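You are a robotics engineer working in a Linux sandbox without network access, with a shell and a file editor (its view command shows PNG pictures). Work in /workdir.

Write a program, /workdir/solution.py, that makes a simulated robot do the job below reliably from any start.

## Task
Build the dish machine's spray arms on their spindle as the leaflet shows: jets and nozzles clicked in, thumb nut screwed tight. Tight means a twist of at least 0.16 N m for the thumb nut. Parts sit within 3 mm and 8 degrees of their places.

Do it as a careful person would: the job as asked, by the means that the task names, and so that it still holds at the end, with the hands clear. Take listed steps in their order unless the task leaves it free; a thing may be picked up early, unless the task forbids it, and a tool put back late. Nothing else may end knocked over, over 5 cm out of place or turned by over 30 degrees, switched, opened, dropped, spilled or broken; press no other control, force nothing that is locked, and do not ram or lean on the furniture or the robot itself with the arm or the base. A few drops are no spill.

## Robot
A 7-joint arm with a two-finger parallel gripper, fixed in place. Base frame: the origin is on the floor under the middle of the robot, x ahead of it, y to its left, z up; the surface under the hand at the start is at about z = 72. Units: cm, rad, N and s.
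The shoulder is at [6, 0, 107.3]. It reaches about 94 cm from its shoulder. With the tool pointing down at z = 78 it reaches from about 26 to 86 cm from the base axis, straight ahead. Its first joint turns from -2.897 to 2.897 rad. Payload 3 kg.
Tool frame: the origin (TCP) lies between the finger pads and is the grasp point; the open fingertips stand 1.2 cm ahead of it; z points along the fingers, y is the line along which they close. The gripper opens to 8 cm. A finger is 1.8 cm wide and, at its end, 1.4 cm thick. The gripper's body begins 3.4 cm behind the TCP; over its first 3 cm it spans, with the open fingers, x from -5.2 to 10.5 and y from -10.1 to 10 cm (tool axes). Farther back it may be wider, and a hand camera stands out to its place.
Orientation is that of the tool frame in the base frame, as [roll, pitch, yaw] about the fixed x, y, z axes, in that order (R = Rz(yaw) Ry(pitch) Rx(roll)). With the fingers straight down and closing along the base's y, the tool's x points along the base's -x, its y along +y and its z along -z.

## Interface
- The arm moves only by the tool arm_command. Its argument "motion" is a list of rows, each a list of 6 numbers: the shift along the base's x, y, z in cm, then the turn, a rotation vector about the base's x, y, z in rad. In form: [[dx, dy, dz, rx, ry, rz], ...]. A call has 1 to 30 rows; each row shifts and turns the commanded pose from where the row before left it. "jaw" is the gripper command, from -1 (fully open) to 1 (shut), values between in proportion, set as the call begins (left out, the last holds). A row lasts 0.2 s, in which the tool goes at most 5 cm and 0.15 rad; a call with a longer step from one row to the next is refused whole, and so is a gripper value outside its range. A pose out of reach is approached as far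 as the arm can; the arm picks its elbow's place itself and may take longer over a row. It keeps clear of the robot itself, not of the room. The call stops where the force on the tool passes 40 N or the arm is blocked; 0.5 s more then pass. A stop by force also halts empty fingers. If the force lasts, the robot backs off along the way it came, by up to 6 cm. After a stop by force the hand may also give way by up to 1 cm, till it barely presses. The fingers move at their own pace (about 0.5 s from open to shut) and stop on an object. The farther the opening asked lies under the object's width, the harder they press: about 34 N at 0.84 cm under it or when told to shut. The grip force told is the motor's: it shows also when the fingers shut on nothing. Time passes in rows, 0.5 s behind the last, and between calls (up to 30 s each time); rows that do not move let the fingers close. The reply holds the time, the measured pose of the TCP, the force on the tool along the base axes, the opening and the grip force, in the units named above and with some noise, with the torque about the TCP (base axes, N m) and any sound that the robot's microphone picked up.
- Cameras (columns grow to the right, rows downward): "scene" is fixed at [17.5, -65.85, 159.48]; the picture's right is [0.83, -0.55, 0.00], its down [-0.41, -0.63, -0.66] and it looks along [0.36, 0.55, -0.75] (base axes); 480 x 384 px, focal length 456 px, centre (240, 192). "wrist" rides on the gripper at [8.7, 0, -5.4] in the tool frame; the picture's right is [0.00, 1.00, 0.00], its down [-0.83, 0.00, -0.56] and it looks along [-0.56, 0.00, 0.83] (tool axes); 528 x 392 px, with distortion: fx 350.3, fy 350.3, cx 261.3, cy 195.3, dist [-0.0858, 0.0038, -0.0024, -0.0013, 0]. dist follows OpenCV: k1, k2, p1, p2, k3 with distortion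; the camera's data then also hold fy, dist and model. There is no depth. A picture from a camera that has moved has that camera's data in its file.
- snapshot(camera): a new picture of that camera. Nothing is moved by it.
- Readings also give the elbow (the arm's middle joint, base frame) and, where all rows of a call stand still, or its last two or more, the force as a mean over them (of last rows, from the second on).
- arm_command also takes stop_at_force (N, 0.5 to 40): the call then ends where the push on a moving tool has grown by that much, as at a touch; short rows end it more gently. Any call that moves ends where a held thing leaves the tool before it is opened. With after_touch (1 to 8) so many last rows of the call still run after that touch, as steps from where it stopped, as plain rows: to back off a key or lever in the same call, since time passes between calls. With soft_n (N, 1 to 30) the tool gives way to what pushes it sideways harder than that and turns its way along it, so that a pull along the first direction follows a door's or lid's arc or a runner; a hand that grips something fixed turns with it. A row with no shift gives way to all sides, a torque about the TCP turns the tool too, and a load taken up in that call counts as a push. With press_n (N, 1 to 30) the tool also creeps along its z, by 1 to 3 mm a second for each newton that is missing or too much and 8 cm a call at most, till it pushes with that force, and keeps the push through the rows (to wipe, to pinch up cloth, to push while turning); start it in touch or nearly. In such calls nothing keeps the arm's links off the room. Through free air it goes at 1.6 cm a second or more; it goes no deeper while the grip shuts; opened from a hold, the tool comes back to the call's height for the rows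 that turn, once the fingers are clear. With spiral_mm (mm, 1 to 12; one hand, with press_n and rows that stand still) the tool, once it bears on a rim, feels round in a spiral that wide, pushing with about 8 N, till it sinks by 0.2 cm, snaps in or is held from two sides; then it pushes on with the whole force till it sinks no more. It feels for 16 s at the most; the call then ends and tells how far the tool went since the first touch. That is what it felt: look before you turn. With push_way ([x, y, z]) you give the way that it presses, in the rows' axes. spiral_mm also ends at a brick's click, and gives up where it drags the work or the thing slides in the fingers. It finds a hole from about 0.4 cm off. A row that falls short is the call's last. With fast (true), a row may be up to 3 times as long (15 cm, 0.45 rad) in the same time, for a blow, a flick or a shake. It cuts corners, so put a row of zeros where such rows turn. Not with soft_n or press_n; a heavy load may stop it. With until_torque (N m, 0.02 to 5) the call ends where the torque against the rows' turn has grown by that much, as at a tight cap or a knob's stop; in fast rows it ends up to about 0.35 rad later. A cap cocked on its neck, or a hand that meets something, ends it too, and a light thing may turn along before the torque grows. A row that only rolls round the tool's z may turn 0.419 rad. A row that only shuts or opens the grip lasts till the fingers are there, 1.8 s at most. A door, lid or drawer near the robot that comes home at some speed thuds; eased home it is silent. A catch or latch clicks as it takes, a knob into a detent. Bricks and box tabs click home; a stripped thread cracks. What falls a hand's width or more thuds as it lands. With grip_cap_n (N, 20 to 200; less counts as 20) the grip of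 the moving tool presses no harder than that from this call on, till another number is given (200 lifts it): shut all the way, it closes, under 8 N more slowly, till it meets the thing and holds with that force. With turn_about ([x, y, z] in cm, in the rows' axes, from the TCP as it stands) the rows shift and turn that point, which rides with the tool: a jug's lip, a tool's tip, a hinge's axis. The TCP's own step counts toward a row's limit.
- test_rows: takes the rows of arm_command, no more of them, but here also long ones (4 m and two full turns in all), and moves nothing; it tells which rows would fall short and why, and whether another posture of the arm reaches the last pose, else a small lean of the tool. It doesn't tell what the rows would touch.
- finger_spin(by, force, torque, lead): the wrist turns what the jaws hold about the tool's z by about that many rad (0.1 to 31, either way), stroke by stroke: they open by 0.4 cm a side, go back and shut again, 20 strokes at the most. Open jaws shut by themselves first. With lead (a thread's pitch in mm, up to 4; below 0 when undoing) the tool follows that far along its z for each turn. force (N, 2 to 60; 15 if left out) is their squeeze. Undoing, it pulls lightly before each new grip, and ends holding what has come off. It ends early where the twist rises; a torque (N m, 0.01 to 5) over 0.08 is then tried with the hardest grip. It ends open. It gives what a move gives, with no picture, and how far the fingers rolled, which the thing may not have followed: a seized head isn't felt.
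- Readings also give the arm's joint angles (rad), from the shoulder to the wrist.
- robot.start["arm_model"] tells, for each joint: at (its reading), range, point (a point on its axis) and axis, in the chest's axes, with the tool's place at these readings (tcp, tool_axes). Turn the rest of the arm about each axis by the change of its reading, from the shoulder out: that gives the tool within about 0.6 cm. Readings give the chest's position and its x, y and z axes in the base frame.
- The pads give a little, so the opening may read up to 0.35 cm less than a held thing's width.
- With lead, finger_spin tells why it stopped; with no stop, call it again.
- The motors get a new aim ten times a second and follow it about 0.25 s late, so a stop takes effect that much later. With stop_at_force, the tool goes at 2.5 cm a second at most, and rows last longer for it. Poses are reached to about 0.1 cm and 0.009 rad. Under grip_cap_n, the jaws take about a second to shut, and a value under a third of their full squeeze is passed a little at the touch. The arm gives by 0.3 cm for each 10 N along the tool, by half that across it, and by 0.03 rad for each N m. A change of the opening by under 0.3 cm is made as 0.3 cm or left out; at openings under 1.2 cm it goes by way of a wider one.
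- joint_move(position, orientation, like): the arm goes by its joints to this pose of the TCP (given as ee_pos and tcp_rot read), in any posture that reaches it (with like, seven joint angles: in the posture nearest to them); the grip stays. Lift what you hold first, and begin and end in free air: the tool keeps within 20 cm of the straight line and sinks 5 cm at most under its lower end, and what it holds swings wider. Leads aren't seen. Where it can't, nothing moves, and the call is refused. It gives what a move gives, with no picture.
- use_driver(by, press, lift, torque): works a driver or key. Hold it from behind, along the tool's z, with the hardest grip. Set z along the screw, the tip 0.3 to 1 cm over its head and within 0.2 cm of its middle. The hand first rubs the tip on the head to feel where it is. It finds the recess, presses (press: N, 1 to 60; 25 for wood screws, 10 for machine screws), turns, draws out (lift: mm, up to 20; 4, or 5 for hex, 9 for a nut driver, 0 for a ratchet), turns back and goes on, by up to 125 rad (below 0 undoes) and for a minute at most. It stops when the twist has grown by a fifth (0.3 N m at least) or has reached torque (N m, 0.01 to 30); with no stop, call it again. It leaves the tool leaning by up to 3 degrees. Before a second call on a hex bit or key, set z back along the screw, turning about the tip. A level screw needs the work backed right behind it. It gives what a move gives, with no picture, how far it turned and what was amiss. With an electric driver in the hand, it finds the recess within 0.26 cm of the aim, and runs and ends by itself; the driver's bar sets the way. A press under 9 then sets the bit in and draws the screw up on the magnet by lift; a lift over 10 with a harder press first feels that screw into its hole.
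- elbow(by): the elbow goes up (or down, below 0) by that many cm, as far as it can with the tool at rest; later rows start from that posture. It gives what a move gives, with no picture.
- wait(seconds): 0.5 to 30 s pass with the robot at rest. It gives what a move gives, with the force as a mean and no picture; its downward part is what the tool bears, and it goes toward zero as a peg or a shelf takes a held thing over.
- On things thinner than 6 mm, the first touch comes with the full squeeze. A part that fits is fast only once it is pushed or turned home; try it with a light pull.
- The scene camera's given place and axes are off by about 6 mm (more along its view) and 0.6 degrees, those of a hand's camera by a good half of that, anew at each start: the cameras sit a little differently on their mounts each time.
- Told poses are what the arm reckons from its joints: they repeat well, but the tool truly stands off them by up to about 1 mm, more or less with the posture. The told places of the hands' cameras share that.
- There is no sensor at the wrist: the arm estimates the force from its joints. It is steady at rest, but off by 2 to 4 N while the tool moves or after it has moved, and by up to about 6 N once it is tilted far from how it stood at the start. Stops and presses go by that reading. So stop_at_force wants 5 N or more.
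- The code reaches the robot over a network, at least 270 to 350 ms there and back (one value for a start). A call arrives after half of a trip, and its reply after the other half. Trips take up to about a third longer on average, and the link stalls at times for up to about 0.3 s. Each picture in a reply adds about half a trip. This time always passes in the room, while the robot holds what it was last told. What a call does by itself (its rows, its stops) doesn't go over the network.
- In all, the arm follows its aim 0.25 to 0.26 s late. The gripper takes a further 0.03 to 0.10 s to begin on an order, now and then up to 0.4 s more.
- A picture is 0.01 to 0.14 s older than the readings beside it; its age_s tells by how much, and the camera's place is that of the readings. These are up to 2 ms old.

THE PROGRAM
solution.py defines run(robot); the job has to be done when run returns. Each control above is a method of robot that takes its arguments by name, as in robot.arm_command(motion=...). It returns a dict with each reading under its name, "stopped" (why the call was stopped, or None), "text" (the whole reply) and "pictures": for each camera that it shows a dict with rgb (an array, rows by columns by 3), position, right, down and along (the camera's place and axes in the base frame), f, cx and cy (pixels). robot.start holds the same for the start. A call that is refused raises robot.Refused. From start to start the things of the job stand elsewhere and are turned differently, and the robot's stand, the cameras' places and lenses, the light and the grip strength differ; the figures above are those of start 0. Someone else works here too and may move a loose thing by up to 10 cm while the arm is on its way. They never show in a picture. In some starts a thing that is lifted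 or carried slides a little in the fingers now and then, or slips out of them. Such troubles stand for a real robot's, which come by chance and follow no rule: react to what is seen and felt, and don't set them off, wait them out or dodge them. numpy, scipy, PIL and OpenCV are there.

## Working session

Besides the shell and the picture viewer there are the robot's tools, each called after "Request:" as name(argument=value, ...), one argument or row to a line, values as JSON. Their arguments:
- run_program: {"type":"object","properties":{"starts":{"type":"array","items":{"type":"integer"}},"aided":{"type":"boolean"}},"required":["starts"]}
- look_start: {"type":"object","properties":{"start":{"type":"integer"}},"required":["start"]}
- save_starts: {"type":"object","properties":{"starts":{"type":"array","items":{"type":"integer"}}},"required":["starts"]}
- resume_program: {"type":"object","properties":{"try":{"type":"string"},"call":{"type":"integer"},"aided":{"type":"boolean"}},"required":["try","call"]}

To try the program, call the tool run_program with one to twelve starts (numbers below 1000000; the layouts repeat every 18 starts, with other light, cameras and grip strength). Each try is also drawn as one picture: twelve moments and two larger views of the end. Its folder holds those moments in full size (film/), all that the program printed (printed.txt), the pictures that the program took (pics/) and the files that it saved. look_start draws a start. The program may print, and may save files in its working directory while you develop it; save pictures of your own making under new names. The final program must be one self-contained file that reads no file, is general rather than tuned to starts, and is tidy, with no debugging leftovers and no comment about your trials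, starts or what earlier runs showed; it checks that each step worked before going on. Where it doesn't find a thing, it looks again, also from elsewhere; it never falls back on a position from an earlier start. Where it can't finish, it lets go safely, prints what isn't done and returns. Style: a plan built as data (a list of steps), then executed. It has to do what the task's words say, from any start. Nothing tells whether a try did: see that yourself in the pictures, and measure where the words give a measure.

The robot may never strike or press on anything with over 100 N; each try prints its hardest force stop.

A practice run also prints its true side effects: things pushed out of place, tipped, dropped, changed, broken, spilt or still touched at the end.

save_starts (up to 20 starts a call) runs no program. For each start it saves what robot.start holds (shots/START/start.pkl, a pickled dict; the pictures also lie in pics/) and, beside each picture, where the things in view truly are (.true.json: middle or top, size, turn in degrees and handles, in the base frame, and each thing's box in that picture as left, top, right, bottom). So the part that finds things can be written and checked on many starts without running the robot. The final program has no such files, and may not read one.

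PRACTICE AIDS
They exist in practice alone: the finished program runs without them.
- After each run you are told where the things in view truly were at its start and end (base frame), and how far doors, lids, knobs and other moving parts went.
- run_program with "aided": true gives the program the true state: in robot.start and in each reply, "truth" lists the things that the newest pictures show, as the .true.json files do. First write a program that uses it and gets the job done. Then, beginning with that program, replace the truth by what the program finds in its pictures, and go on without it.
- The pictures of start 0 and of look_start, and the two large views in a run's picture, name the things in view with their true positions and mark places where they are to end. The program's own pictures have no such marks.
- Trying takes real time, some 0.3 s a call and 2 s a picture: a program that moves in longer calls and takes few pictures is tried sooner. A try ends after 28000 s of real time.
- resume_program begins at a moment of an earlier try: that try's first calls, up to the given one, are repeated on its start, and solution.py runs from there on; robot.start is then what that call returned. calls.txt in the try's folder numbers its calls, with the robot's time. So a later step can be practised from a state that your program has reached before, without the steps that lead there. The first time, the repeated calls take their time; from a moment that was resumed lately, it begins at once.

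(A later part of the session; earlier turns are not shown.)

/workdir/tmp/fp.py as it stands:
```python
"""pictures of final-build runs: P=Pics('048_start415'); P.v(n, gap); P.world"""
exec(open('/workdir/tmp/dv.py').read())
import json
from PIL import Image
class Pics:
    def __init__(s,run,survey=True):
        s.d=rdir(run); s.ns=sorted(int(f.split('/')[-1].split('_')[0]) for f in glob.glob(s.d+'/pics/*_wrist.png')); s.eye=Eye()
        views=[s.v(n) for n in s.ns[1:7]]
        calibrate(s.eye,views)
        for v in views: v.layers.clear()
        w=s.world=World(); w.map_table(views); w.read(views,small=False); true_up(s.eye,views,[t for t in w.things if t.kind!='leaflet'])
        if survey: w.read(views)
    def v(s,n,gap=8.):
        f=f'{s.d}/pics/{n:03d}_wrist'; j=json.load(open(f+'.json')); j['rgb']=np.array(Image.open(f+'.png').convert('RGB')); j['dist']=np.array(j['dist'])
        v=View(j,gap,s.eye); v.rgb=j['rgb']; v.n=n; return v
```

```bash
cd /workdir && ls src tmp | head -150 && cat src/f_job.py
```

```text
src:
a_shapes.py
b_vision.py
c_world.py
d_arm.py
e_plan.py
f_job.py

tmp:
a.png
a1.py
a441.py
a441b.py
a441c.py
a447.py
b.png
build.py
c1.py
c2.py
c3.py
c4.py
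c5.py
cal0.pkl
cams.pkl
ck445.py
cl.py
crop.py
cs.py
cs2.py
d1.py
d2.py
d3.py
d4.py
dev_tail.py
dg.py
dv.py
e1.py
e10.py
e11.py
e2.py
e20.py
e21.py
e22.py
e3.py
e4.py
e5.py
e6.py
e7.py
e8.py
ed.py
fa.py
fa2.py
fit0.pkl
fp.py
h1.py
hg.py
hk1.py
hk10.py
hk2.py
hk20.py
hk21.py
hk3.py
hk4.py
hk5.py
hk6.py
hk7.py
hk8.py
hk9.py
ins.sh
k1.py
k2.py
k3.py
kin.py
lf.py
lg.sh
lib0.py
lib1.py
m1.py
m2.py
m3.py
mc.py
o.png
oc.py
ot.py
ot0.pkl
ot0.txt
ot1.pkl
ot1.txt
ot2.py
ot3.py
p1.py
p2.py
p3.py
pics.py
probe.py
ps.py
px.py
q.py
q1.py
q2.py
q3.py
q4.py
q5.py
raw.py
scenes18.png
sheet.py
show.py
spm.pkl
src_v1
st1.py
st2.py
t1.py
t10.py
t11.py
t2.py
t3.py
t4.py
t5.py
t6.py
t7.py
t8.py
t9.py
tab.py
tl.py
tr.py
trace.py
undef.py
v0.py
w0.pkl
w1.pkl
w10.pkl
w11.pkl
w12.pkl
w13.pkl
w14.pkl
w15.pkl
w16.pkl
w17.pkl
w2.pkl
w3.pkl
w4.pkl
w441.pkl
w5.pkl
w6.pkl
w7.pkl
w8.pkl
w9.pkl


# --------------------------------------------------------------------- job

# Places of the hand for looking over the table: (distance, bearing from the middle of the work).
SWEEPS = [[(48, -27), (48, 0), (48, 27), (68, 24), (68, 0), (68, -24)],
          [(66, -48), (44, -54), (36, -18), (36, 18), (44, 54), (66, 48), (76, 14), (76, -14)]]
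HOSTS = {"red jet": "wash arm", "blue jet": "wash arm", "nozzle": "rinse arm"}
# The ring that each of these parts comes to lie on.
BEDS = {"wash arm": "bearing", "rinse arm": "spacer", "nut": "washer"}
# The kinds of part that are fetched while one arm, or both, stand on the spindle.
LATER = {"red jet": 1, "blue jet": 1, "spacer": 1, "rinse arm": 1, "nozzle": 2, "washer": 2, "nut": 2}
FEELERS = [0 * X] + [0.14 * level(k * 60 * DEG) for k in (0, 3, 1, 4, 2, 5)]
DITHER = (0, 0, 0.12, -0.12)
# Where a stem that slides along an arm stops on its way over a socket, as distances outward from its middle.
SLIDE = (0.2, 0.12, 0.05, -0.02, -0.09, -0.16, -0.25, 0.1, -0.1, 0)
PRELOAD, ENTERED = 0.2, 0.15
TOUCH_N, IN_GRIP_N, FLAT_N = 6, 27, 33
LEAD_MM, TIGHT_NM = 1.25, 0.3
TRIES = 8


class Job:
    """The steps of the work. Each checks its result and raises Hitch if it has to be tried again."""

    def __init__(self, robot):
        self.hand, self.world = Hand(robot), World()
        self.planner = Planner(self.hand, self.world)
        scene = robot.start["pictures"]["scene"]
        eye, along = np.array(scene["position"]), np.array(scene["along"])
        self.ahead = bearing(eye + along * (TABLE - eye[2]) / along[2])
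        self.held = self.standing = None
        self.heading = 0.0
        self.ghosts = []
        self.searches = self.misses = 0

    @property
    def axis(self):
        return self.world.one("spindle").at[:3, 3]

    @property
    def top(self):
        """The height to which the spindle is filled."""
        return max([TABLE + BOSS] + [part.rest + part.shape.high[2] for part in self.world.fitted()])

    @property
    def crossed(self):
        """The headings that the leaflet shows for the two arms."""
        return self.heading + np.array([0, math.pi / 2])

    def on_spindle(self, height, heading=0.0):
        return pose((*self.axis[:2], height), spin(Z * heading))

    def to_come(self, kind):
        """The arms as they are to stand on the spindle when a part of this kind is fetched."""
        return self.ghosts[:LATER.get(kind, 0)]

    def nearest(self, parts):
        return min(parts, key=lambda part: norm(part.middle - self.hand.aim[:3, 3]))

    def move(self, goal):
        if self.held:
            self.hand.travel(goal, self.planner.obstacles(self.held.part), (self.held.part.shape, self.held.hold))
        else:
            self.hand.travel(goal, self.planner.obstacles() if len(self.world.bare) else None)

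    # Looking

    def views_from(self, tools):
        """Pictures from those of the poses that the hand can get to."""
        views = []
        for tool in tools:
            with contextlib.suppress(Hitch):
                self.move(tool)
                self.hand.open(OPEN)
                views.append(self.hand.look())
        return views

    def views_of(self, points, distance):
        self.free_hand()
        views = []
        for point in points:
            tool = self.planner.viewpoint(point, distance, views)
            views += self.views_from([] if tool is None else [tool])
        return views

    def sweep(self, places):
        """Pictures from high over the table; each search has them from a little elsewhere."""
        self.free_hand()
        aside = 9 * math.sin(2.4 * self.searches)
        headings = [self.ahead + (degrees + aside) * DEG for _, degrees in places]
        return self.views_from([pose(reach * level(heading) + Z * (TABLE + 32), hand_axes(heading, -15 * DEG))
                                for (reach, _), heading in zip(places, headings)])

    def survey(self):
        """Finds the camera's true place on the hand, the table and all things on it."""
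        world, eye = self.world, self.hand.eye
        if not len(world.bare):
            views = self.sweep(SWEEPS[0])
            if not views:
                raise Hitch("the hand does not get over the table")
            calibrate(eye, views)
            for view in views:
                view.layers.clear()
            world.map_table(views)
            world.read(views, small=False)
            true_up(eye, views, [thing for thing in world.things if thing.kind != "leaflet"])
            world.read(views)
        self.search()

    def search(self):
        """Looks for what is missing: where it was last seen, round there, then all over the table."""
        world, last = self.world, self.world.last_seen
        rounds = [] if last is None else [[last, last], [last + 15 * level(k * math.pi / 2) for k in range(4)]]
        for points in rounds:
            if world.missing():
                self._read(self.views_of(points, 33))
        for places in SWEEPS:
            if world.missing():
                self.searches += 1
                self._read(self.sweep(places))
        if world.missing():
            raise Hitch("not found: " + ", ".join(world.missing()))

    def _read(self, views):
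        if views:
            self.world.map_table(views)
            if self.world.arms():
                self.world.follow_arms(views)
            self.world.read(views)

    def study(self, part):
        """Looks at a loose part closely from several sides."""
        views = self.views_of([part.middle] * 3, 20 if part.small else 28)
        self.world.map_table(views)
        self.recognise(part, views)
        part.studied = True

    def recognise(self, part, views):
        if not self.world.recognise(part, views):
            self.world.lose(part, part.middle)
            raise Hitch(f"the {part.kind} is not where it was")

    def measure_spindle(self):
        """Finds the spindle's axis exactly, and from its bolts the heading that the wash arm is to have."""
        spindle = self.world.one("spindle")
        views = self.views_of([self.axis + 5 * Z] * 2, 24)
        views = [view.without([thing for thing in self.world.things if thing.small]) for view in views]
        fits = [fit(views, SPINDLE, self.on_spindle(TABLE + up), [0.5, 0.5, 0.15, 1e-3, 1e-3, 1e-3],
                    [(0.4, False)] + FINE) for up in (0, 0.2, -0.2)]
        spindle.at = max(fits, key=lambda at: edge_score(views, SPINDLE, at))
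        if edge_score(views, SPINDLE, spindle.at) < 0.4:
            raise Hitch("the spindle does not show clearly")
        upright = bearing(self.world.one("leaflet").at[:3, 1])
        self.heading = max(upright + np.arange(-44, 45) * DEG,
                           key=lambda heading: edge_score(views, BOLTS, self.on_spindle(TABLE, heading)))
        spindle.at = self.on_spindle(TABLE, self.heading)

    # Taking and laying down

    def plan_grip(self, part, to_fit, near=None):
        grip = to_fit and self.planner.grip(part, True, near=near)
        return grip or self.planner.grip(part, False, near=near)

    def uncover(self, part):
        """Turns the arms, if that lets the fingers get at a part."""
        world = self.world
        arms, across = world.arms(), bearing(part.middle - self.axis) + math.pi / 2
        if not arms or norm((part.middle - self.axis)[:2]) > 32:
            return
        for headings in itertools.product(*[[arm.heading, *(across + np.array([0, 25, -25, 50, -50]) * DEG)]
                                            for arm in arms]):
            with world.supposing([(arm, self.on_spindle(arm.rest, heading)) for arm, heading in zip(arms, headings)]):
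                grip = self.planner.grip(part, False)
            if grip:
                return self.set_arms(headings, 6 * DEG)

    def clear_round(self, part):
        """Makes room for the fingers round a part: takes another part away, or else pushes them apart."""
        planner = self.planner
        near = sorted(self.world.movable(), key=lambda other: norm(other.middle - part.middle))[:6]
        for other in near[1:]:
            if planner.grip(part, False, without=[other]) and planner.grip(other, False):
                self.take(other, to_fit=False)
                return self.lay()
        for other in near:
            way = other.small and norm(other.middle - part.middle) < 5 and planner.shoving(other)
            if way:
                self.shove(*way)
                raise Hitch(f"the {part.kind} lay too close to other things, and they had to be pushed apart")

    def shove(self, start, end):
        """Draws the shut fingers over the table, and finds the parts again that lay in their way."""
        hand, world = self.hand, self.world
        self.move(shifted(start, 4 * Z))
        hand.open(0)
        if hand.feel(start, 8):
            hand.feel(end, 8)
            hand.line(shifted(hand.aim, 0.5 * unit((start - end)[:3, 3])))
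        hand.rise(6)
        track = np.linspace(start[:3, 3], end[:3, 3], 10)
        for thing in world.movable():
            if thing.small and norm(track - thing.middle, axis=1).min() < 5:
                world.lose(thing, end[:3, 3])
        self.search()

    def take(self, part, to_fit=True):
        """Picks a part up: so that it can be fitted if that is asked and possible, else just to move it."""
        hand = self.hand
        grip = self.plan_grip(part, to_fit)
        if grip is None:
            self.uncover(part)
            grip = self.plan_grip(part, to_fit)
        if not part.studied and (grip is None or grip.cost > 4 or part.shape is NUT):
            self.study(part)
            grip = self.plan_grip(part, to_fit)
        if grip is None:
            part.studied = False
            self.clear_round(part)
            grip = self.plan_grip(part, to_fit)
        views = []
        for lift in (10, 3.5, 3.5, 3.5):
            if grip is None:
                part.spare = max(part.spare - 0.14, -0.15)
                raise Hitch(f"there is no way to grip the {part.kind}")
            if not hand.reaches(shifted(grip.tool, Z * lift)):
                continue
            hand.open(min(grip.opening, hand.opening))
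            self.move(shifted(grip.tool, Z * lift))
            hand.open(grip.opening)
            views.append(hand.look())
            self.world.follow_arms(views[-1:])
            if self.world.in_sight(part, views):
                self.recognise(part, views)
            before, grip = grip.tool, self.plan_grip(part, to_fit, grip.tool)
            if grip and lift < 5 and norm(turn_between(before, grip.tool)) < 0.3:
                break
        else:
            raise Hitch(f"no grip on the {part.kind} holds good on a closer look")
        self.close_on(grip)
        hand.rise(5, 1.0)
        self.look_at_hold()

    def close_on(self, grip):
        hand, part = self.hand, grip.part
        joints = hand.chain.approach(grip.tool[None], hand.joints[None], 10)[0]
        if self.planner.obstacles().forearm(hand.chain.forearms(joints)[0]) < 0.5:
            raise Hitch(f"the forearm has no room on the way to the {part.kind}")
        hand.open(grip.opening)
        hand.line(shifted(grip.tool, Z * 3))
        hand.aim = hand.measured
        if not hand.feel(grip.tool, 8) and hand.measured[2, 3] > grip.tool[2, 3] + 0.25:
            part.studied, part.spare = False, part.spare + 0.2
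            raise Hitch(f"the fingers met something on their way to the {part.kind}")
        hand.open(0)
        if not 0.6 * min(grip.width, part.shape.width) < hand.gap < grip.width + 0.4:
            hand.open(grip.opening)
            self.world.lose(part, part.middle)
            raise Hitch(f"the fingers did not close on the {part.kind} as they should")
        grip.hold = shifted(grip.hold, apply(inv(hand.measured), grip.tool[:3, 3]) * (1, 0, 1))
        self.held, self.misses = grip, 0

    def check_hold(self):
        if self.hand.gap < 0.2:
            part, self.held = self.held.part, None
            self.world.lose(part, self.hand.measured[:3, 3])
            raise Hitch(f"the {part.kind} has slipped out of the fingers")

    def look_at_hold(self):
        """Measures how the part lies in the fingers now; gives the picture and the part as it shows there."""
        view = self.hand.look()
        self.check_hold()
        held, shape = self.held, self.held.part.shape
        holds = [held.hold, upended(NUT, held.hold)] if shape is NUT else [held.hold]
        held.part.score, held.hold = max((fit_held(view, shape, hold) for hold in holds), key=FIRST)
        return view, Thing(held.part.kind, view.tool @ held.hold)

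    def holds_well(self):
        """Whether the held part lies in the fingers so that it can be fitted."""
        shape, hold = self.held.part.shape, self.held.hold
        return (abs(hold[1, 2]) < 0.1 and abs(self.hand.gap - shape.width) < 0.45 and self.misses < 4
                and fitting_cost(shape, hold, lenient=0.2)[0] < np.inf)

    def let_go(self, play=1.2):
        self.hand.open(max(self.held.width, self.hand.gap) + play)
        self.held = None

    def lay(self):
        """Lays the held part on a bare place of the table, from where it is easy to fit."""
        hand, held = self.hand, self.held
        part, extra = held.part, self.to_come(held.part.kind)
        tool = self.planner.spot(held, extra)
        tool = self.planner.spot(held, extra, choosy=False) if tool is None else tool
        if tool is None:
            raise Hitch(f"there is no place to lay the {part.kind}")
        self.move(shifted(tool, Z * 4))
        self.look_at_hold()
        tool = pose((*tool[:2, 3], 0), spin(Z * bearing(np.cross(tool[:3, 1], Z)))) @ laying(part.shape, held.hold)[1]
        hand.line(shifted(tool, Z * 2))
        hand.feel(tool, 6, 0.2)
        self.check_hold()
        part.at, part.studied = at_rest(part.shape, hand.measured @ held.hold), False
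< truncated lines 451-586 >
...self.world.one(kind))

    def confirm(self, part):
        self.hand.open(OPEN)
        if not self.shows(part):
            self.world.lose(part, self.axis)
            raise Hitch(f"the {part.kind} does not show in its place")

    def slip_on(self, kind):
        """Fetches a ring or an arm, slips it over the spindle and lets it down."""
        hand, held = self.hand, self.fetch(kind)
        part = held.part
        ghosts = [ghost for ghost in self.ghosts if ghost.kind == kind]
        tool = self.over_tip((0, math.pi), ghosts[0].heading) if ghosts else self.over_tip()
        obstacles = self.planner.obstacles(part)
        depth = TABLE + TIP - self.top
        depth = next((down - 0.1 for down in np.arange(1.6, depth, 0.1)
                      if obstacles.body(shifted(tool, -down * Z)) < 0.3
                      or obstacles.fingers(shifted(tool, -down * Z), held.width + 1) < 0.05), depth)
        if not self.feel_in(tool, depth, min(depth - 0.25, TIP - SHOULDER + 0.5)):
            hand.line(shifted(tool, 1.5 * Z))
            self.misses += 2
            raise Hitch(f"the {kind} caught on the spindle")
        seat = self.on_spindle(self.top, bearing((hand.measured @ held.hold)[:3, 0]))
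        self.let_go()
        part.at, part.rest, part.fitted, part.studied = seat, self.top, True, False
        hand.line(shifted(tool, 3 * Z))

    def shows(self, part):
        """Whether a fitted part is seen in its place, from here or else from two other sides."""
        return self.sits(part, [self.hand.look()]) or self.sits(part, self.views_of([part.middle] * 2, 20))

    def sits(self, part, views, held=()):
        self.world.follow_arms(views, held)
        views = [view.without(self.world.over(part.at[2, 3])) for view in views]
        at = fit(views, part.shape, part.at, [0.1, 0.1, 0.15, 0.03, 0.03, 0.02], FINE)
        part.score = agreement(views, part.shape, at, part.colour)
        return part.score > 0.33 and norm((at - part.at)[:3, 3]) < 0.3

    def plug(self, kind, reach):
        """Clicks a jet or a nozzle into the socket at this reach along its arm."""
        arm = self.world.one(HOSTS[kind])
        if self.standing is None:
            self.set_in(kind, arm, reach)
        part = self.standing
        if not self.clicked_in(part, reach):
            self.press_home(part, reach)
        part.at, self.standing = arm.at @ pose((reach, 0, arm.shape.seat)), None

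    def set_in(self, kind, arm, reach):
        """Fetches a part, sets its stem into a socket and pushes it in."""
        hand = self.hand
        if self.planner.reaches(arm, reach) == np.inf:
            self.set_arms([ghost.heading for ghost in self.ghosts], 4 * DEG)
        part = self.fetch(kind).part
        tool = self.over_socket(arm, reach)
        hand.snapped = False
        depth = self.slide_in(tool, arm, reach)
        self.check_hold()
        if not hand.snapped and not (ENTERED < depth < 0.05 - part.shape.low[2] and self.at_socket(arm, reach)):
            hand.aim = hand.measured
            hand.line(shifted(hand.aim, Z * (tool[2, 3] + 1.0 - hand.aim[2, 3])), 0.3)
            self.misses += 1
            raise Hitch(f"the {kind} missed its socket")
        self.push_in(arm, reach)
        hand.line(shifted(hand.aim, Z * (tool[2, 3] + 2.2 - hand.aim[2, 3])), 0.5)
        hand.line(hovering(tool, 2.6))

    def push_in(self, arm, reach):
        """Pushes the held part into its socket as hard as the grip allows, and lets go of it gently."""
        hand, part = self.hand, self.held.part
        if not hand.snapped:
            self.right_stem(arm, reach)
        hand.bear_down(IN_GRIP_N)
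        hand.bear_down(TOUCH_N)
        self.check_hold()
        level_arm, tipped_arm = (self.world.stance(arm, arm.heading, side) for side in (0, np.sign(reach)))
        hand.aim = hand.measured
        hand.follow(steps_between(hand.aim, level_arm @ inv(tipped_arm) @ hand.aim, 0.15, 0.02))
        self.let_go(0.8)
        part.host, part.fitted, self.standing = arm, True, part
        part.at = arm.at @ pose((reach, 0, arm.shape.seat + (0 if hand.snapped else 0.4)))

    def slide_in(self, tool, arm, reach):
        """Stands the stem on the bar, which keeps the arm from spinning away, and slides it into the socket.

        Gives how far the stem has sunk below the face of the bar.
        """
        hand, pushed = self.hand, self.world.stance(arm, arm.heading, np.sign(reach))
        start, outward = landing(tool, arm, reach), pushed[:3, 0] * np.sign(reach)
        beside = (landing(mouth(arm, reach), arm, reach) - mouth(arm, reach))[:3, 3] @ outward
        tipping = apply(pushed - arm.at, np.array([reach, 0, arm.shape.seat]))
        start = shifted(start, outward * (tipping @ level(bearing(outward))))
        hand.line(shifted(start, Z * 1.3), 1.5)
        for up in (0.9, 0.6):
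            hand.creep(shifted(start, Z * up))
        hand.aim = hand.measured
        hand.tare()
        hand.feel(shifted(start, Z * (tipping[2] - 0.8)), TOUCH_N, 0.1)
        if abs((hand.measured - start)[2, 3] - tipping[2]) > 0.6:
            return np.inf
        face = shifted(start, Z * (hand.measured - start)[2, 3] - beside * outward)
        hand.follow([shifted(face, beside * outward - PRELOAD * Z)] * 2)
        for offset in SLIDE:
            hand.follow(steps_between(hand.aim, shifted(face, offset * outward - PRELOAD * Z), 0.1))
            if (hand.measured - hand.aim)[2, 3] < 0.03:
                break
        hand.feel(shifted(hand.aim, -1.2 * Z), 7, 0.1)
        return (face - hand.measured)[2, 3]

    def at_socket(self, arm, reach):
        """False if a picture shows that the held part has pivoted, or that its stem is not at the socket."""
        pitch = hand_pitch(self.held.hold)
        view, shown = self.look_at_hold()
        self.world.follow_arms([view], [shown])
        off = norm((apply(shown.at, shown.shape.low * Z) - mouth(arm, reach)[:3, 3])[:2])
        return abs(hand_pitch(self.held.hold) - pitch) < 10 * DEG and (arm.score < 0.5 or off < 0.5)

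    def right_stem(self, arm, reach):
        """Turns the held part about the end of its stem into line with the socket."""
        hand, held = self.hand, self.held
        hand.aim, end = hand.measured, held.hold @ pose(held.part.shape.low * Z)
        goal = aligned(hand.aim, end, pose((hand.aim @ end)[:3, 3], mouth(arm, reach)[:3, :3]))
        hand.follow(steps_between(hand.aim, goal, 0.1, 0.025) + [goal])

    def press_home(self, part, reach):
        """Presses a part that stands in its socket home with the tips of the shut fingers."""
        hand, arm, tips = self.hand, part.host, part.shape.high[2] + 1.2
        for up in (4.0, 1.6):
            self.move(shifted(self.above(part, mouth(arm, reach), tips, 0, arm.at[:3, 1]), Z * up))
            hand.open(0)
            if self.clicked_in(part, reach):
                return
        hand.snapped = False
        if norm(part.at[:3, 2] - arm.at[:3, 2]) > (7 if self.misses % 2 else 11) * DEG:
            self.straighten(part, reach)
            if self.clicked_in(part, reach):
                return
        tool = self.above(part, mouth(arm, reach), tips, 0, hand.aim[:3, 1])
        self.move(shifted(tool, Z * 1.0))
        hand.creep(shifted(tool, Z * 0.6))
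        hand.tare()
        hand.feel(shifted(tool, -2.2 * Z), TOUCH_N, 0.1)
        hand.bear_down(FLAT_N)
        pressed = hand.push > FLAT_N - 4
        hand.bear_down(TOUCH_N)
        hand.aim = hand.measured
        hand.line(shifted(hand.aim, Z * (tool[2, 3] + 1.6 - hand.aim[2, 3])), 0.4)
        if not self.clicked_in(part, reach, pressed and self.misses > 1):
            self.misses += 1
            raise Hitch(f"the {part.kind} did not click in")

    def straighten(self, part, reach):
        """Takes hold of a part just as it leans in its socket, and pushes it in straight."""
        hand, opening = self.hand, part.shape.width + 1.4
        tool = self.above(part, part.at, 1.3, opening, unit(np.cross(part.at[:3, 2], Z)))
        self.move(shifted(tool, Z * 3))
        hand.open(opening)
        hand.creep(shifted(tool, Z * 2))
        hand.feel(tool, 8)
        hand.tare()
        hand.open(part.shape.width + 0.3)
        hand.open(0)
        self.held, self.standing = Grip(part, tool, inv(hand.measured) @ part.at, part.shape.width), None
        part.host, part.fitted, arm = None, False, part.host
        hand.bear_down(TOUCH_N)
        self.push_in(arm, reach)
        hand.line(shifted(hand.aim, Z * 3), 0.5)
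        hand.open(0)

    def above(self, part, frame, height, gap, across):
        tool = self.planner.above(part, frame[:3, :3], height, gap, across)
        if tool is None:
            raise Hitch(f"the fingers have no room over the {part.kind}")
        return tool

    def clicked_in(self, part, reach, pressed=False):
        """Looks how a part stands in its socket. It is home if it snapped and sits low, or lies flush once pressed."""
        world, views, snapped = self.world, [self.hand.look()], self.hand.snapped
        world.follow_arms(views)
        if not world.follow_stem(part, reach, views, snapped):
            views = self.views_of([part.middle] * 2, 18)
            world.follow_arms(views)
            if not world.follow_stem(part, reach, views, snapped):
                self.standing = None
                world.lose(part, part.middle)
                raise Hitch(f"the {part.kind} has fallen out of its socket")
        proud = (inv(part.host.at) @ part.at)[2, 3] - part.host.shape.seat
        return proud < 0.45 if snapped else pressed and proud < 0.1

    def over_socket(self, arm, reach):
        """Brings the held part near a socket and looks at both; gives the pose at which the stem meets the mouth."""
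        held, world = self.held, self.world
        for up in (HIGHER, 0, 0, 0):
            found = self.planner.plugging(held, arm, reach)
            if found is None:
                self.set_arms([ghost.heading for ghost in self.ghosts], 4 * DEG)
                raise Hitch(f"the socket for the {held.part.kind} is out of reach")
            planned, tool = mouth(arm, reach), found[1]
            self.move(shifted(hovering(tool), Z * up))
            view, shown = self.look_at_hold()
            world.follow_arms([view], [shown])
            if not self.holds_well():
                raise Hitch(f"the {held.part.kind} has slid in the fingers")
            if up == 0 and norm((mouth(arm, reach) - planned)[:3, 3]) < 0.6:
                break
        views = [view.without([shown] + world.riders(arm))]
        guess = arm.at @ pose((reach, 0, arm.shape.seat))
        seen = fit(views, arm.shape.socket, guess, [0.1, 0.1, 0.002, 1e-3, 1e-3, 5e-3], FINE)
        dither = DITHER[self.misses % len(DITHER)] * arm.at[:3, 1]
        target = shifted(mouth(arm, reach), (seen - guess)[:3, 3] + dither)
        return aligned(tool, held.hold @ pose(held.part.shape.low * Z), target)

    def screw(self):
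        """Starts the nut on the thread and turns it tight."""
        hand = self.hand
        self.make_bed("nut")
        for _ in range(2):
            if abs(wrap(self.crossed - [arm.heading for arm in self.world.arms()], math.pi)).max() > 5 * DEG:
                self.cross_arms()
            grip = self.fetch("nut")
        part, tool = grip.part, self.over_tip()
        if not self.feel_in(tool, 0.9, 0.15):
            hand.line(shifted(tool, 1.5 * Z))
            self.misses += 2
            raise Hitch("the nut caught on the spindle's tip")
        tight = "torque asked" in self.spin_nut(31, TIGHT_NM, LEAD_MM)
        self.held, tool = None, hand.aim
        part.at, part.fitted = self.on_spindle(self.top), True
        hand.follow(steps_between(tool, shifted(tool, 4 * Z), 2.0) + [shifted(tool, 4 * Z)] * 2)
        hand.open(OPEN)
        if not (tight and self.shows(part)):
            self.unscrew(grip, tool)
            raise Hitch("the nut did not run down tight")

    def spin_nut(self, by, torque, lead):
        """Turns the nut on and on till something stops that; gives the reason."""
        stops = (self.hand.turn_nut(by, torque, lead) for _ in range(5))
        return next(filter(None, stops), "")

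    def unscrew(self, grip, tool):
        """Takes a nut that has not run down properly off the spindle again."""
        hand = self.hand
        self.move(shifted(tool, 3 * Z))
        hand.open(grip.opening)
        hand.feel(tool, 8)
        self.spin_nut(-31, 2 * TIGHT_NM, -LEAD_MM)
        hand.open(0)
        self.held, grip.part.fitted = grip, False
        if not hand.feel(shifted(hand.aim, 3 * Z), 12):
            self.let_go()
            self.world.lose(grip.part, self.axis)

    # Trying again

    def attempt(self, action, *arguments):
        """Tries a step till it has worked; False if it still hasn't after many tries."""
        for failures in range(TRIES):
            self.planner.unrest = 0.5 * max(0, failures - 1)
            try:
                action(self, *arguments)
                return True
            except (Hitch, ValueError) as hitch:
                self.recover(hitch)
        return False

    def recover(self, hitch):
        """Tells of a hitch and gets the hand clear."""
        print(f"Hitch: {hitch}")
        hand = self.hand
        hand.aim = hand.measured
        with contextlib.suppress(Hitch):
            if self.held:
                self.check_hold()
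        with contextlib.suppress(Hitch):
            if hand.aim[2, 3] < TABLE + 25:
                hand.rise(4)


PLAN = [
    ("find the parts", Job.survey),
    ("measure the spindle", Job.measure_spindle),
    ("clear the space round the spindle", Job.make_room),
    ("bearing on the spindle", Job.thread, "bearing"),
    ("wash arm on the spindle", Job.thread, "wash arm"),
    ("first blue jet in an inner socket", Job.plug, "blue jet", 6.5),
    ("first red jet in an outer socket", Job.plug, "red jet", -12.5),
    ("second red jet in an outer socket", Job.plug, "red jet", 12.5),
    ("second blue jet in an inner socket", Job.plug, "blue jet", -6.5),
    ("spacer on the spindle", Job.thread, "spacer"),
    ("rinse arm on the spindle", Job.thread, "rinse arm"),
    ("first nozzle in the rinse arm", Job.plug, "nozzle", 5.5),
    ("second nozzle in the rinse arm", Job.plug, "nozzle", -11.0),
    ("third nozzle in the rinse arm", Job.plug, "nozzle", 11.0),
    ("fourth nozzle in the rinse arm", Job.plug, "nozzle", -5.5),
    ("arms crossed", Job.cross_arms),
    ("washer on the spindle", Job.thread, "washer"),
    ("thumb nut screwed tight", Job.screw),
    ("arms still crossed", Job.cross_arms, 6 * DEG),
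]


def run(robot):
    job = Job(robot)
    for index, (_, *step) in enumerate(PLAN):
        if not job.attempt(*step):
            job.attempt(Job.free_hand)
            print("Not done: " + "; ".join(name for name, *_ in PLAN[index:]))
            return
    print("The spray arms are built.")
```

```bash
cd /workdir && sed -n 255,405p src/f_job.py
```

```text
        hand.open(0)
        if not 0.6 * min(grip.width, part.shape.width) < hand.gap < grip.width + 0.4:
            hand.open(grip.opening)
            self.world.lose(part, part.middle)
            raise Hitch(f"the fingers did not close on the {part.kind} as they should")
        grip.hold = shifted(grip.hold, apply(inv(hand.measured), grip.tool[:3, 3]) * (1, 0, 1))
        self.held, self.misses = grip, 0

    def check_hold(self):
        if self.hand.gap < 0.2:
            part, self.held = self.held.part, None
            self.world.lose(part, self.hand.measured[:3, 3])
            raise Hitch(f"the {part.kind} has slipped out of the fingers")

    def look_at_hold(self):
        """Measures how the part lies in the fingers now; gives the picture and the part as it shows there."""
        view = self.hand.look()
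        self.check_hold()
        held, shape = self.held, self.held.part.shape
        holds = [held.hold, upended(NUT, held.hold)] if shape is NUT else [held.hold]
        held.part.score, held.hold = max((fit_held(view, shape, hold) for hold in holds), key=FIRST)
        return view, Thing(held.part.kind, view.tool @ held.hold)

    def holds_well(self):
        """Whether the held part lies in the fingers so that it can be fitted."""
        shape, hold = self.held.part.shape, self.held.hold
        return (abs(hold[1, 2]) < 0.1 and abs(self.hand.gap - shape.width) < 0.45 and self.misses < 4
                and fitting_cost(shape, hold, lenient=0.2)[0] < np.inf)

    def let_go(self, play=1.2):
        self.hand.open(max(self.held.width, self.hand.gap) + play)
        self.held = None

    def lay(self):
        """Lays the held part on a bare place of the table, from where it is easy to fit."""
        hand, held = self.hand, self.held
        part, extra = held.part, self.to_come(held.part.kind)
        tool = self.planner.spot(held, extra)
        tool = self.planner.spot(held, extra, choosy=False) if tool is None else tool
        if tool is None:
            raise Hitch(f"there is no place to lay the {part.kind}")
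        self.move(shifted(tool, Z * 4))
        self.look_at_hold()
        tool = pose((*tool[:2, 3], 0), spin(Z * bearing(np.cross(tool[:3, 1], Z)))) @ laying(part.shape, held.hold)[1]
        hand.line(shifted(tool, Z * 2))
        hand.feel(tool, 6, 0.2)
        self.check_hold()
        part.at, part.studied = at_rest(part.shape, hand.measured @ held.hold), False
        self.let_go()
        hand.rise(6)

    def free_hand(self):
        if self.held:
            self.lay()

    def fetch(self, kind):
        """Gets a part of a kind into the hand so that it can be fitted, by way of the table if need be."""
        for _ in range(5):
            if self.held and self.held.part.kind == kind and self.holds_well():
                return self.held
            self.free_hand()
            if not self.world.loose(kind):
                self.search()
            self.take(self.nearest(self.world.loose(kind)))
        raise Hitch(f"the {kind} does not come to lie so that it can be fitted")

    def make_room(self):
        """Picks the headings at which the arms are filled, and moves the parts away that they would cover."""
        self.ghosts, stubborn = self.ghosts or self.planner.working_arms(), []
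        for kind in LATER:
            for _ in range(2 + 2 * KINDS[kind][2]):
                self.free_hand()
                self.search()
                covered = [part for part in self.world.loose(kind)
                           if norm((part.middle - self.axis)[:2]) < 32 and stubborn.count(part) < 2
                           and self.planner.grip(part, True, self.to_come(kind)) is None]
                if not covered:
                    break
                part = self.nearest(covered)
                try:
                    self.take(part, to_fit=False)
                except Hitch as hitch:
                    self.recover(hitch)
                    stubborn.append(part)
        self.free_hand()

    # Turning the arms

    def set_arms(self, headings, within):
        """Turns the fitted arms, the lower one first, till they stand at these headings."""
        arms = self.world.arms()
        for _ in range(8):
            self.world.follow_arms(self.views_of([self.axis + 8 * Z], 32))
            turns = [(arm, wrap(heading - arm.heading, math.pi)) for arm, heading in zip(arms, headings)]
            turns = [(arm, turn) for arm, turn in turns if abs(turn) > within]
            if not turns:
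                return
            options = [(arm, angle) for arm, turn in turns
                       for angle in (turn, turn - math.copysign(math.pi, turn), turn / 2)]
            for arm, angle in options + [(arms[-1], math.pi / 4), (arms[-1], -math.pi / 4)]:
                way = self.planner.turning(arm, angle)
                if way:
                    self.turn(arm, angle, way)
                    break
        raise Hitch("the arms do not come to their headings")

    def turn(self, arm, angle, way):
        hand, bar = self.hand, arm.shape.bar
        hand.open(bar + 1.6)
        self.move(shifted(way[0], 5 * Z))
        if not hand.feel(way[0], 8):
            raise Hitch(f"the fingers met something on their way to the {arm.kind}")
        hand.open(bar + 0.3)
        hand.glide(way[1:] + way[-1:] * 3)
        hand.open(bar + 1.6)
        self.world.place(arm, arm.at @ pose(axes=spin(Z * angle)))
        hand.rise(8)

    def cross_arms(self, within=3 * DEG):
        self.set_arms(self.crossed, within)

    # Fitting

    def over_tip(self, spins=ROUND, heading=0.0):
        """Brings the held part just over the spindle's tip; gives the pose at which it meets the tip."""
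        hand, held, spindle = self.hand, self.held, self.world.one("spindle")
        seat = self.on_spindle(TABLE + TIP - 0.5, heading)
        tool = self.planner.threading(held, seat, spins)
        tool = self.planner.threading(held, seat) if tool is None else tool
        if tool is None:
            self.lay()
            raise Hitch(f"the {held.part.kind} can't be brought over the spindle as it is held")
        self.check_bed(shifted(tool, Z * 2.7))
        self.move(shifted(tool, Z * 2.7))
        view, shown = self.look_at_hold()
        if not self.holds_well():
            raise Hitch(f"the {held.part.kind} has slid in the fingers")
        views = [view.without([shown] + self.world.fitted())]
        at = fit(views, SPINDLE, spindle.at, [0.03, 0.03, 0.02, 1e-3, 1e-3, 1e-3], FINE[1:])
        tool = aligned(tool, held.hold, shifted(at, Z * TIP))
        hand.line(shifted(tool, Z * 1.2), 1.0)
        hand.creep(shifted(tool, Z * 0.5))
        hand.aim = hand.measured
        return tool

    def check_bed(self, over):
        """Looks past the held part whether the ring that is to carry it is still on the spindle."""
        rings = [ring for ring in self.world.all(BEDS.get(self.held.part.kind)) if not ring.studied]
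        for ring, aside in itertools.product(rings, (8, -8) if self.held.part.shape.sockets else (0,)):
            with contextlib.suppress(Hitch):
                self.move(shifted(over, aside * over[:3, 1]))
```

```bash
cd /workdir && cat tmp/ck445.py && cat tmp/hk21.py && cat tmp/dev_tail.py && cat tmp/build.py && cat tmp/ed.py
```

```text
exec(open('tmp/fp.py').read())
P=Pics('056_start445',False); w=P.world
sp=w.one('spindle')
views=[P.v(n) for n in P.ns[7:9]]
print([v.camera[:3,3] for v in views])
fits=[fit(views,SPINDLE,pose((*sp.at[:2,3],TABLE+up)),[0.5,0.5,0.15,1e-3,1e-3,1e-3],[(0.4,False)]+FINE) for up in (0,.2,-.2)]
at=max(fits,key=lambda a:edge_score(views,SPINDLE,a)); print(at[:3,3],edge_score(views,SPINDLE,at), P.v(686).tool[:3,3])
heading=136*DEG
def on(h,hd=0): return pose((*at[:2,3],h),spin(Z*hd))
sp.at=on(TABLE,heading)
w.things=[t for t in w.things if t.kind in('spindle','leaflet','rack')]
z=TABLE+BOSS
for k,hd in (('bearing',0),('wash arm',heading),('spacer',0),('rinse arm',heading+math.pi/2),('washer',0)):
    t=Thing(k,on(z,hd),0.8,True,None,z); w.things.append(t); z+=t.shape.high[2]
    for r in t.shape.sockets:
        kind='nozzle' if k=='rinse arm' else 'red jet' if abs(r)>10 else 'blue jet'
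        w.things.append(Thing(kind,t.at@pose((r,0,t.shape.seat)),0.8,True,t))
w.things.append(Thing('nut',pose((7.0,70.0,72.0)),0.7))
w.map_table([P.v(n) for n in P.ns[7:60] if P.v(n).camera[2,3]>92])
ghosts=[Thing(k,on(TABLE+h,heading+t),fitted=True) for k,h,t in (('wash arm',4.5,math.pi/4),('rinse arm',9.1,3*math.pi/4))]
st=dict(world=w,ahead=45*DEG,held=None,standing=None,heading=heading,ghosts=ghosts,searches=0,misses=0)
aim=pose([55.38,45.57,103.05],Rotation.from_euler('xyz',[-3.136,-0.005,-0.806]).as_matrix())
class Pk(pickle.Pickler):
    def reducer_override(s,o):
        if type(o).__name__ in('Thing','World','Grip','Eye'): return (dict,(),None,None,iter([('__cls',type(o).__name__)]+list(o.__dict__.items())))
        return NotImplemented
f=open(P.d+'/ck610.pkl','wb'); Pk(f).dump((17,st,P.eye,aim,4.6)); f.close()
print(w.missing(), len(w.bare))
for _n in ('check_bed','make_bed','confirm'): _wrap(Job,_n)


# ===== dev tail =====
import re, sys as _sys, pickle as _pk, time as _time, traceback as _tb
np.set_printoptions(suppress=True, linewidth=220, precision=2)
_NAME={'arm bearing':'bearing','arm spacer':'spacer','thrust washer':'washer','rinse nozzle':'nozzle','thumb nut':'nut','nozzle rack':'rack','jet rack':'rack','spray arm leaflet':'leaflet'}
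class _S: gap=8; depth=0; n=0; truth=None; job=None; out=None
def _log(*a): print('  '*_S.depth+' '.join(str(x) for x in a))
def _tr(thing,at=None):
    c=[t for t in (_S.truth or []) if _NAME.get(t['name'],t['name'])==thing.kind]
    m=thing.middle if at is None else apply(at,thing.shape.middle)
    s=f'{thing.kind}@{m} tilt={tilt_of(thing.at if at is None else at)/DEG:.0f} s={thing.score:.2f}'
    if thing.shape.sockets: s+=f' yaw={bearing((thing.at if at is None else at)[:3,0])/DEG:.1f}'
    if not c: return s
    t=min(c,key=lambda t:norm(m-t['centre']))
    return s+f" | err={m-t['centre']} ttilt={t['tilt']} tyaw={t['yaw']}"
class _Proxy:
    def __init__(s,r): s._r=r; s.start=r.start; s.Refused=r.Refused
    def __getattr__(s,name):
        def f(**k):
            _S.n+=1
            r=getattr(s._r,name)(**k)
            extra=[l[:230] for l in r['text'].split('\n') if not l.startswith(('time','ee_pos','tcp_rot','contact','moment','finger_gap','grasp_f','joint','elbow:','chest','mean force','truth'))]
            if name=='snapshot':
                _S.truth=r.get('truth')
                if SAVE: _pk.dump(dict(pic=r['pictures']['wrist'],gap=_S.gap,truth=_S.truth),open(f'v{_S.n:03d}.pkl','wb'))
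                _log(f'#{_S.n} snapshot')
            else:
                _S.gap=r['finger_gap']
                kk={a:(len(b) if a=='motion' else np.round(b,2)) for a,b in k.items()}
                _log(f"#{_S.n} {name[:6]} {kk} t={r['time']} p={r['ee_pos']} F={r['contact_force']} gap={r['finger_gap']}",(f"M={r['moment']}" if name=='finger_spin' else ''),(r['stopped'] or '')[:200].split(': the force on the tool changed')[0],[e for e in extra if not e.startswith('stopped')] or '')
            return r
        return f
def _wrap(cls,name,after=None):
    f=getattr(cls,name)
    def g(self,*a,**k):
        t=_time.process_time()
        if cls is Job and name not in ('slide_in','right_stem','plan_grip','look_at_hold','sits','clicked_in'): _log('>',name,*[_tr(x) if isinstance(x,Thing) else x for x in a if not isinstance(x,(np.ndarray,list))])
        if cls is Job: _S.depth+=1
        try:
            r=f(self,*a,**k)
            if after: _log('=',name,after(self,r,*a),f'({_time.process_time()-t:.1f}s)')
            return r
        except Hitch as h:
            if cls is Job: _log('!! HITCH',name,h)
            raise
        finally:
            if cls is Job: _S.depth-=1
    setattr(cls,name,g); g.__name__=name
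def _hold(h): return f'o={h[:3,3]} pitch={hand_pitch(h)/DEG:.1f} y={h[1,2]:.2f}'
def _tool(T): return 'None' if T is None else f'{T[:3,3]} head={bearing(np.cross(T[:3,1],Z))/DEG:.0f} pitch={math.atan2(-T[2,0],-T[2,2])/DEG:.0f}'
def _last(s,r,*a): return '; '.join(_tr(t) for t in s.world.fitted() if t.kind==(a[0] if a else 'nut'))
_wrap(Job,'survey',lambda s,r:'\n'.join(_tr(t) for t in s.world.things))
_wrap(Job,'measure_spindle',lambda s,r:f'{s.axis} heading {s.heading/DEG:.1f} leaflet {bearing(s.world.one("leaflet").at[:3,1])/DEG:.1f}')
for _n in ('shove','make_room','take','lay','study','turn','cross_arms','recover','uncover','clear_round','set_arms','unscrew'): _wrap(Job,_n)
_wrap(Job,'sits',lambda s,r,p,v:f'{r} '+_tr(p))
_wrap(Job,'set_in'); _wrap(Job,'slide_in',lambda s,r,*a:f'depth={r:.2f} z'+_zs()); _wrap(Job,'press_home'); _wrap(Job,'straighten'); _wrap(Job,'clicked_in',lambda s,r,p,reach,*a:f'{r} '+_lean(p,reach)+' TRUTH '+_state(s.hand))
def _lean(p,reach):
    l=inv(p.host.at)@p.at; return f"in={p.host.shape.seat-apply(l,p.shape.low*Z)[2]:.2f} lean r{l[0,2]*np.sign(reach)/DEG:.0f} t{l[1,2]*np.sign(reach)/DEG:.0f} s={p.score:.2f}"
_wrap(World,'follow_stem',lambda s,r,p,reach,v,c:f'{r} '+_lean(p,reach))
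def _state(hand):
    if not _S.truth: return ''
    p=hand.measured[:3,3]
    c=[x for x in _S.truth if x['name'] in('rinse nozzle','red jet','blue jet')]
    if not c: return ''
    n=min(c,key=lambda x:norm(p-x['centre'])); noz=n['name']=='rinse nozzle'
    a=[x for x in _S.truth if x['name']==('rinse arm' if noz else 'wash arm')]
    if not a: return ''
    a=a[0]; y=a['yaw']*DEG; v=np.array(n['centre'])-a['centre']; r=v@level(y)
    deep=(83.67 if noz else 79.6)-n['centre'][2]-a['tilt']*DEG*(abs(r)-1.4)
    return f"t{n['tilt']} a{a['tilt']} y{a['yaw']:.0f} r{abs(r):.2f} tan{np.sign(r)*v@level(y+math.pi/2):.2f} in{deep:.2f}"
def _spy(name):
    f=getattr(Hand,name)
    def g(self,*a,**k):
        r=f(self,*a,**k); who=_sys._getframe(1).f_code.co_name
        if who in('set_in','push_in','press_home','slide_in','straighten') and _S.truth:
            self.look(); _log('TRUTH',who,name,a[-1] if name=='bear_down' else a[1],_state(self),'SNAP' if self.snapped else '',f"F{self.push:.0f}",_zs() if name=='bear_down' else '')
        return r
    setattr(Hand,name,g)
_spy('feel'); _spy('bear_down')
_fo=Hand.follow
def _follow(self,*a,**k):
    r=_fo(self,*a,**k)
    if _sys._getframe(1).f_code.co_name=='slide_in': _S.zs=_S.__dict__.get('zs','')+f' {100*(self.measured-self.aim)[2,3]:.0f}'
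    if _sys._getframe(1).f_code.co_name=='bear_down': _S.zs=_S.__dict__.get('zs','')+f' {self.push:.0f}'
    return r
Hand.follow=_follow
def _zs():
    z=_S.__dict__.get('zs',''); _S.zs=''; return z
_wrap(Job,'right_stem',lambda s,r,*a:(s.hand.look(),_log('TRUTH righted',r,_state(s.hand)))[1] if _S.truth else r)
_wrap(Job,'over_socket',lambda s,r,*a:_tool(r)+f' ERR rel={wrap(bearing(r[:3,2])-bearing(s.axis-r[:3,3]))/DEG:.0f}')
_wrap(Job,'over_tip',lambda s,r,*a:_tool(r)+f' ERR {(s.hand.measured-r)[:3,3]}')
for _n in ('thread','slip_on','plug','screw'): _wrap(Job,_n)
_wrap(Job,'_read',lambda s,r,*a:s.world.missing())
_wrap(Job,'look_at_hold',lambda s,r:_hold(s.held.hold)+' '+_tr(s.held.part,r[1].at))
_wrap(World,'recognise',lambda s,r,t,v:f'{r} '+_tr(t))
_wrap(World,'follow_arms',lambda s,r,*a:'; '.join(re.sub(r'@.*?tilt=\d+','',_tr(t),1) for t in s.arms()))
_wrap(Job,'plan_grip',lambda s,r,*a:r and f'{_tool(r.tool)} {_hold(r.hold)} c={r.cost:.1f} w={r.width} op={r.opening:.1f}')
_wrap(Planner,'spot',lambda s,r,*a:_tool(r))
_wrap(Planner,'working_arms',lambda s,r:[round(bearing(t.at[:3,0])/DEG) for t in r])
DEV_HOOK
PLAN=[(n,getattr(Job,f.__name__),*a) for n,f,*a in PLAN]
def _checkpoint(i,f):
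    def g(job,*a):
        _S.job=job
        st={k:v for k,v in job.__dict__.items() if k not in('hand','planner')}
        class P(_pk.Pickler):
            def reducer_override(s,o):
                if type(o).__name__ in('Thing','World','Grip','Eye'): return (dict,(),None,None,iter([('__cls',type(o).__name__)]+list(o.__dict__.items())))
                return NotImplemented
        P(open(f'ck{_S.n:03d}.pkl','wb')).dump((i,st,job.hand.eye,job.hand.aim,job.hand.opening))
        _log(f'===== step {i} {PLAN[i][0]} after call {_S.n} cpu={_time.process_time():.0f}')
        return f(job,*a)
    return g
PLAN=[(n,_checkpoint(i,f),*a) for i,(n,f,*a) in enumerate(PLAN)]
def _revive(o,memo):
    if id(o) in memo: return memo[id(o)]
    if isinstance(o,dict) and '__cls' in o:
        x=memo[id(o)]=object.__new__(globals()[o['__cls']]); x.__dict__.update({k:_revive(v,memo) for k,v in o.items() if k!='__cls'}); return x
    if isinstance(o,dict): return {k:_revive(v,memo) for k,v in o.items()}
    if isinstance(o,list): return [_revive(v,memo) for v in o]
    if isinstance(o,tuple): return tuple(_revive(v,memo) for v in o)
    return o
_run=run
def run(robot):
    global PLAN
    out=_sys.stdout; _sys.stdout=open('log.txt','w',buffering=1); _S.depth=0; _S.n=0
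    try:
        if RESUME:
            import base64
            i,st,eye,aim,op=_revive(_pk.loads(base64.b64decode(RESUME)),{})
            def init(self,robot):
                self.standing=None; self.__dict__.update(st); self.hand=Hand(robot); self.hand.eye=eye; self.hand.aim=aim; self.hand.opening=op; self.planner=Planner(self.hand,self.world)
            Job.__init__=init; _S.n=RESUME_N
            full=PLAN; PLAN=[(n,(lambda *a:None) if k<i else f,*a) for k,(n,f,*a) in enumerate(full)]
        _run(_Proxy(robot))
    except Exception:
        print('CRASH',_tb.format_exc())
    _sys.stdout.close(); _sys.stdout=out
    L=open('log.txt').read().split('\n')
    print('\n'.join([l[:110] for l in L if l.startswith('Hitch:')][:8]+[l[:200] for l in L[-(8 if any(l.startswith('CRASH') for l in L) else 2):]]))
"""usage: build.py [final] | [dev] [save] [resume RUN NNN] [call N] [hook file]"""
import sys,glob,base64,re
a=sys.argv[1:]
s=''.join(open(f).read() for f in sorted(glob.glob('/workdir/src/[a-z]_*.py')))
if 'final' not in a:
    r=None;n=0
    if 'resume' in a:
        d=glob.glob('/workdir/runs/'+a[a.index('resume')+1]+'*')[0]; n=int(a[a.index('resume')+2]); r=f'{d}/ck{n:03d}.pkl'
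        if 'call' in a: n=int(a[a.index('call')+1])
        else: n=max(int(l.split()[0]) for l in open(d+'/calls.txt') if l.split()[0].isdigit() and int(l.split()[0])<=n and 'snapshot' not in l)
        print('try',d.split('/')[-1],'call',n)
    s+=f"\nSAVE={'save' in a}\nRESUME={base64.b64encode(open(r,'rb').read()) if r else None!r}\nRESUME_N={n}\n"
    s+=open('/workdir/tmp/dev_tail.py').read().replace('DEV_HOOK',open(a[a.index('hook')+1]).read() if 'hook' in a else '')
compile(s,'solution.py','exec')
open('/workdir/solution.py','w').write(s); print(len(s.split('\n')),'lines')
def sub(path, old, new, count=1):
    s=open(path).read()
    assert old in s, (path, old)
    open(path,'w').write(s.replace(old,new,count))
def cut(path, start, end, new):
    s=open(path).read(); i=s.index(start); j=s.index(end,i) if end else len(s)
    open(path,'w').write(s[:i]+new+s[j:])
A,B,C,D,E,F=['/workdir/src/'+n for n in ('a_shapes.py','b_vision.py','c_world.py','d_arm.py','e_plan.py','f_job.py')]
```

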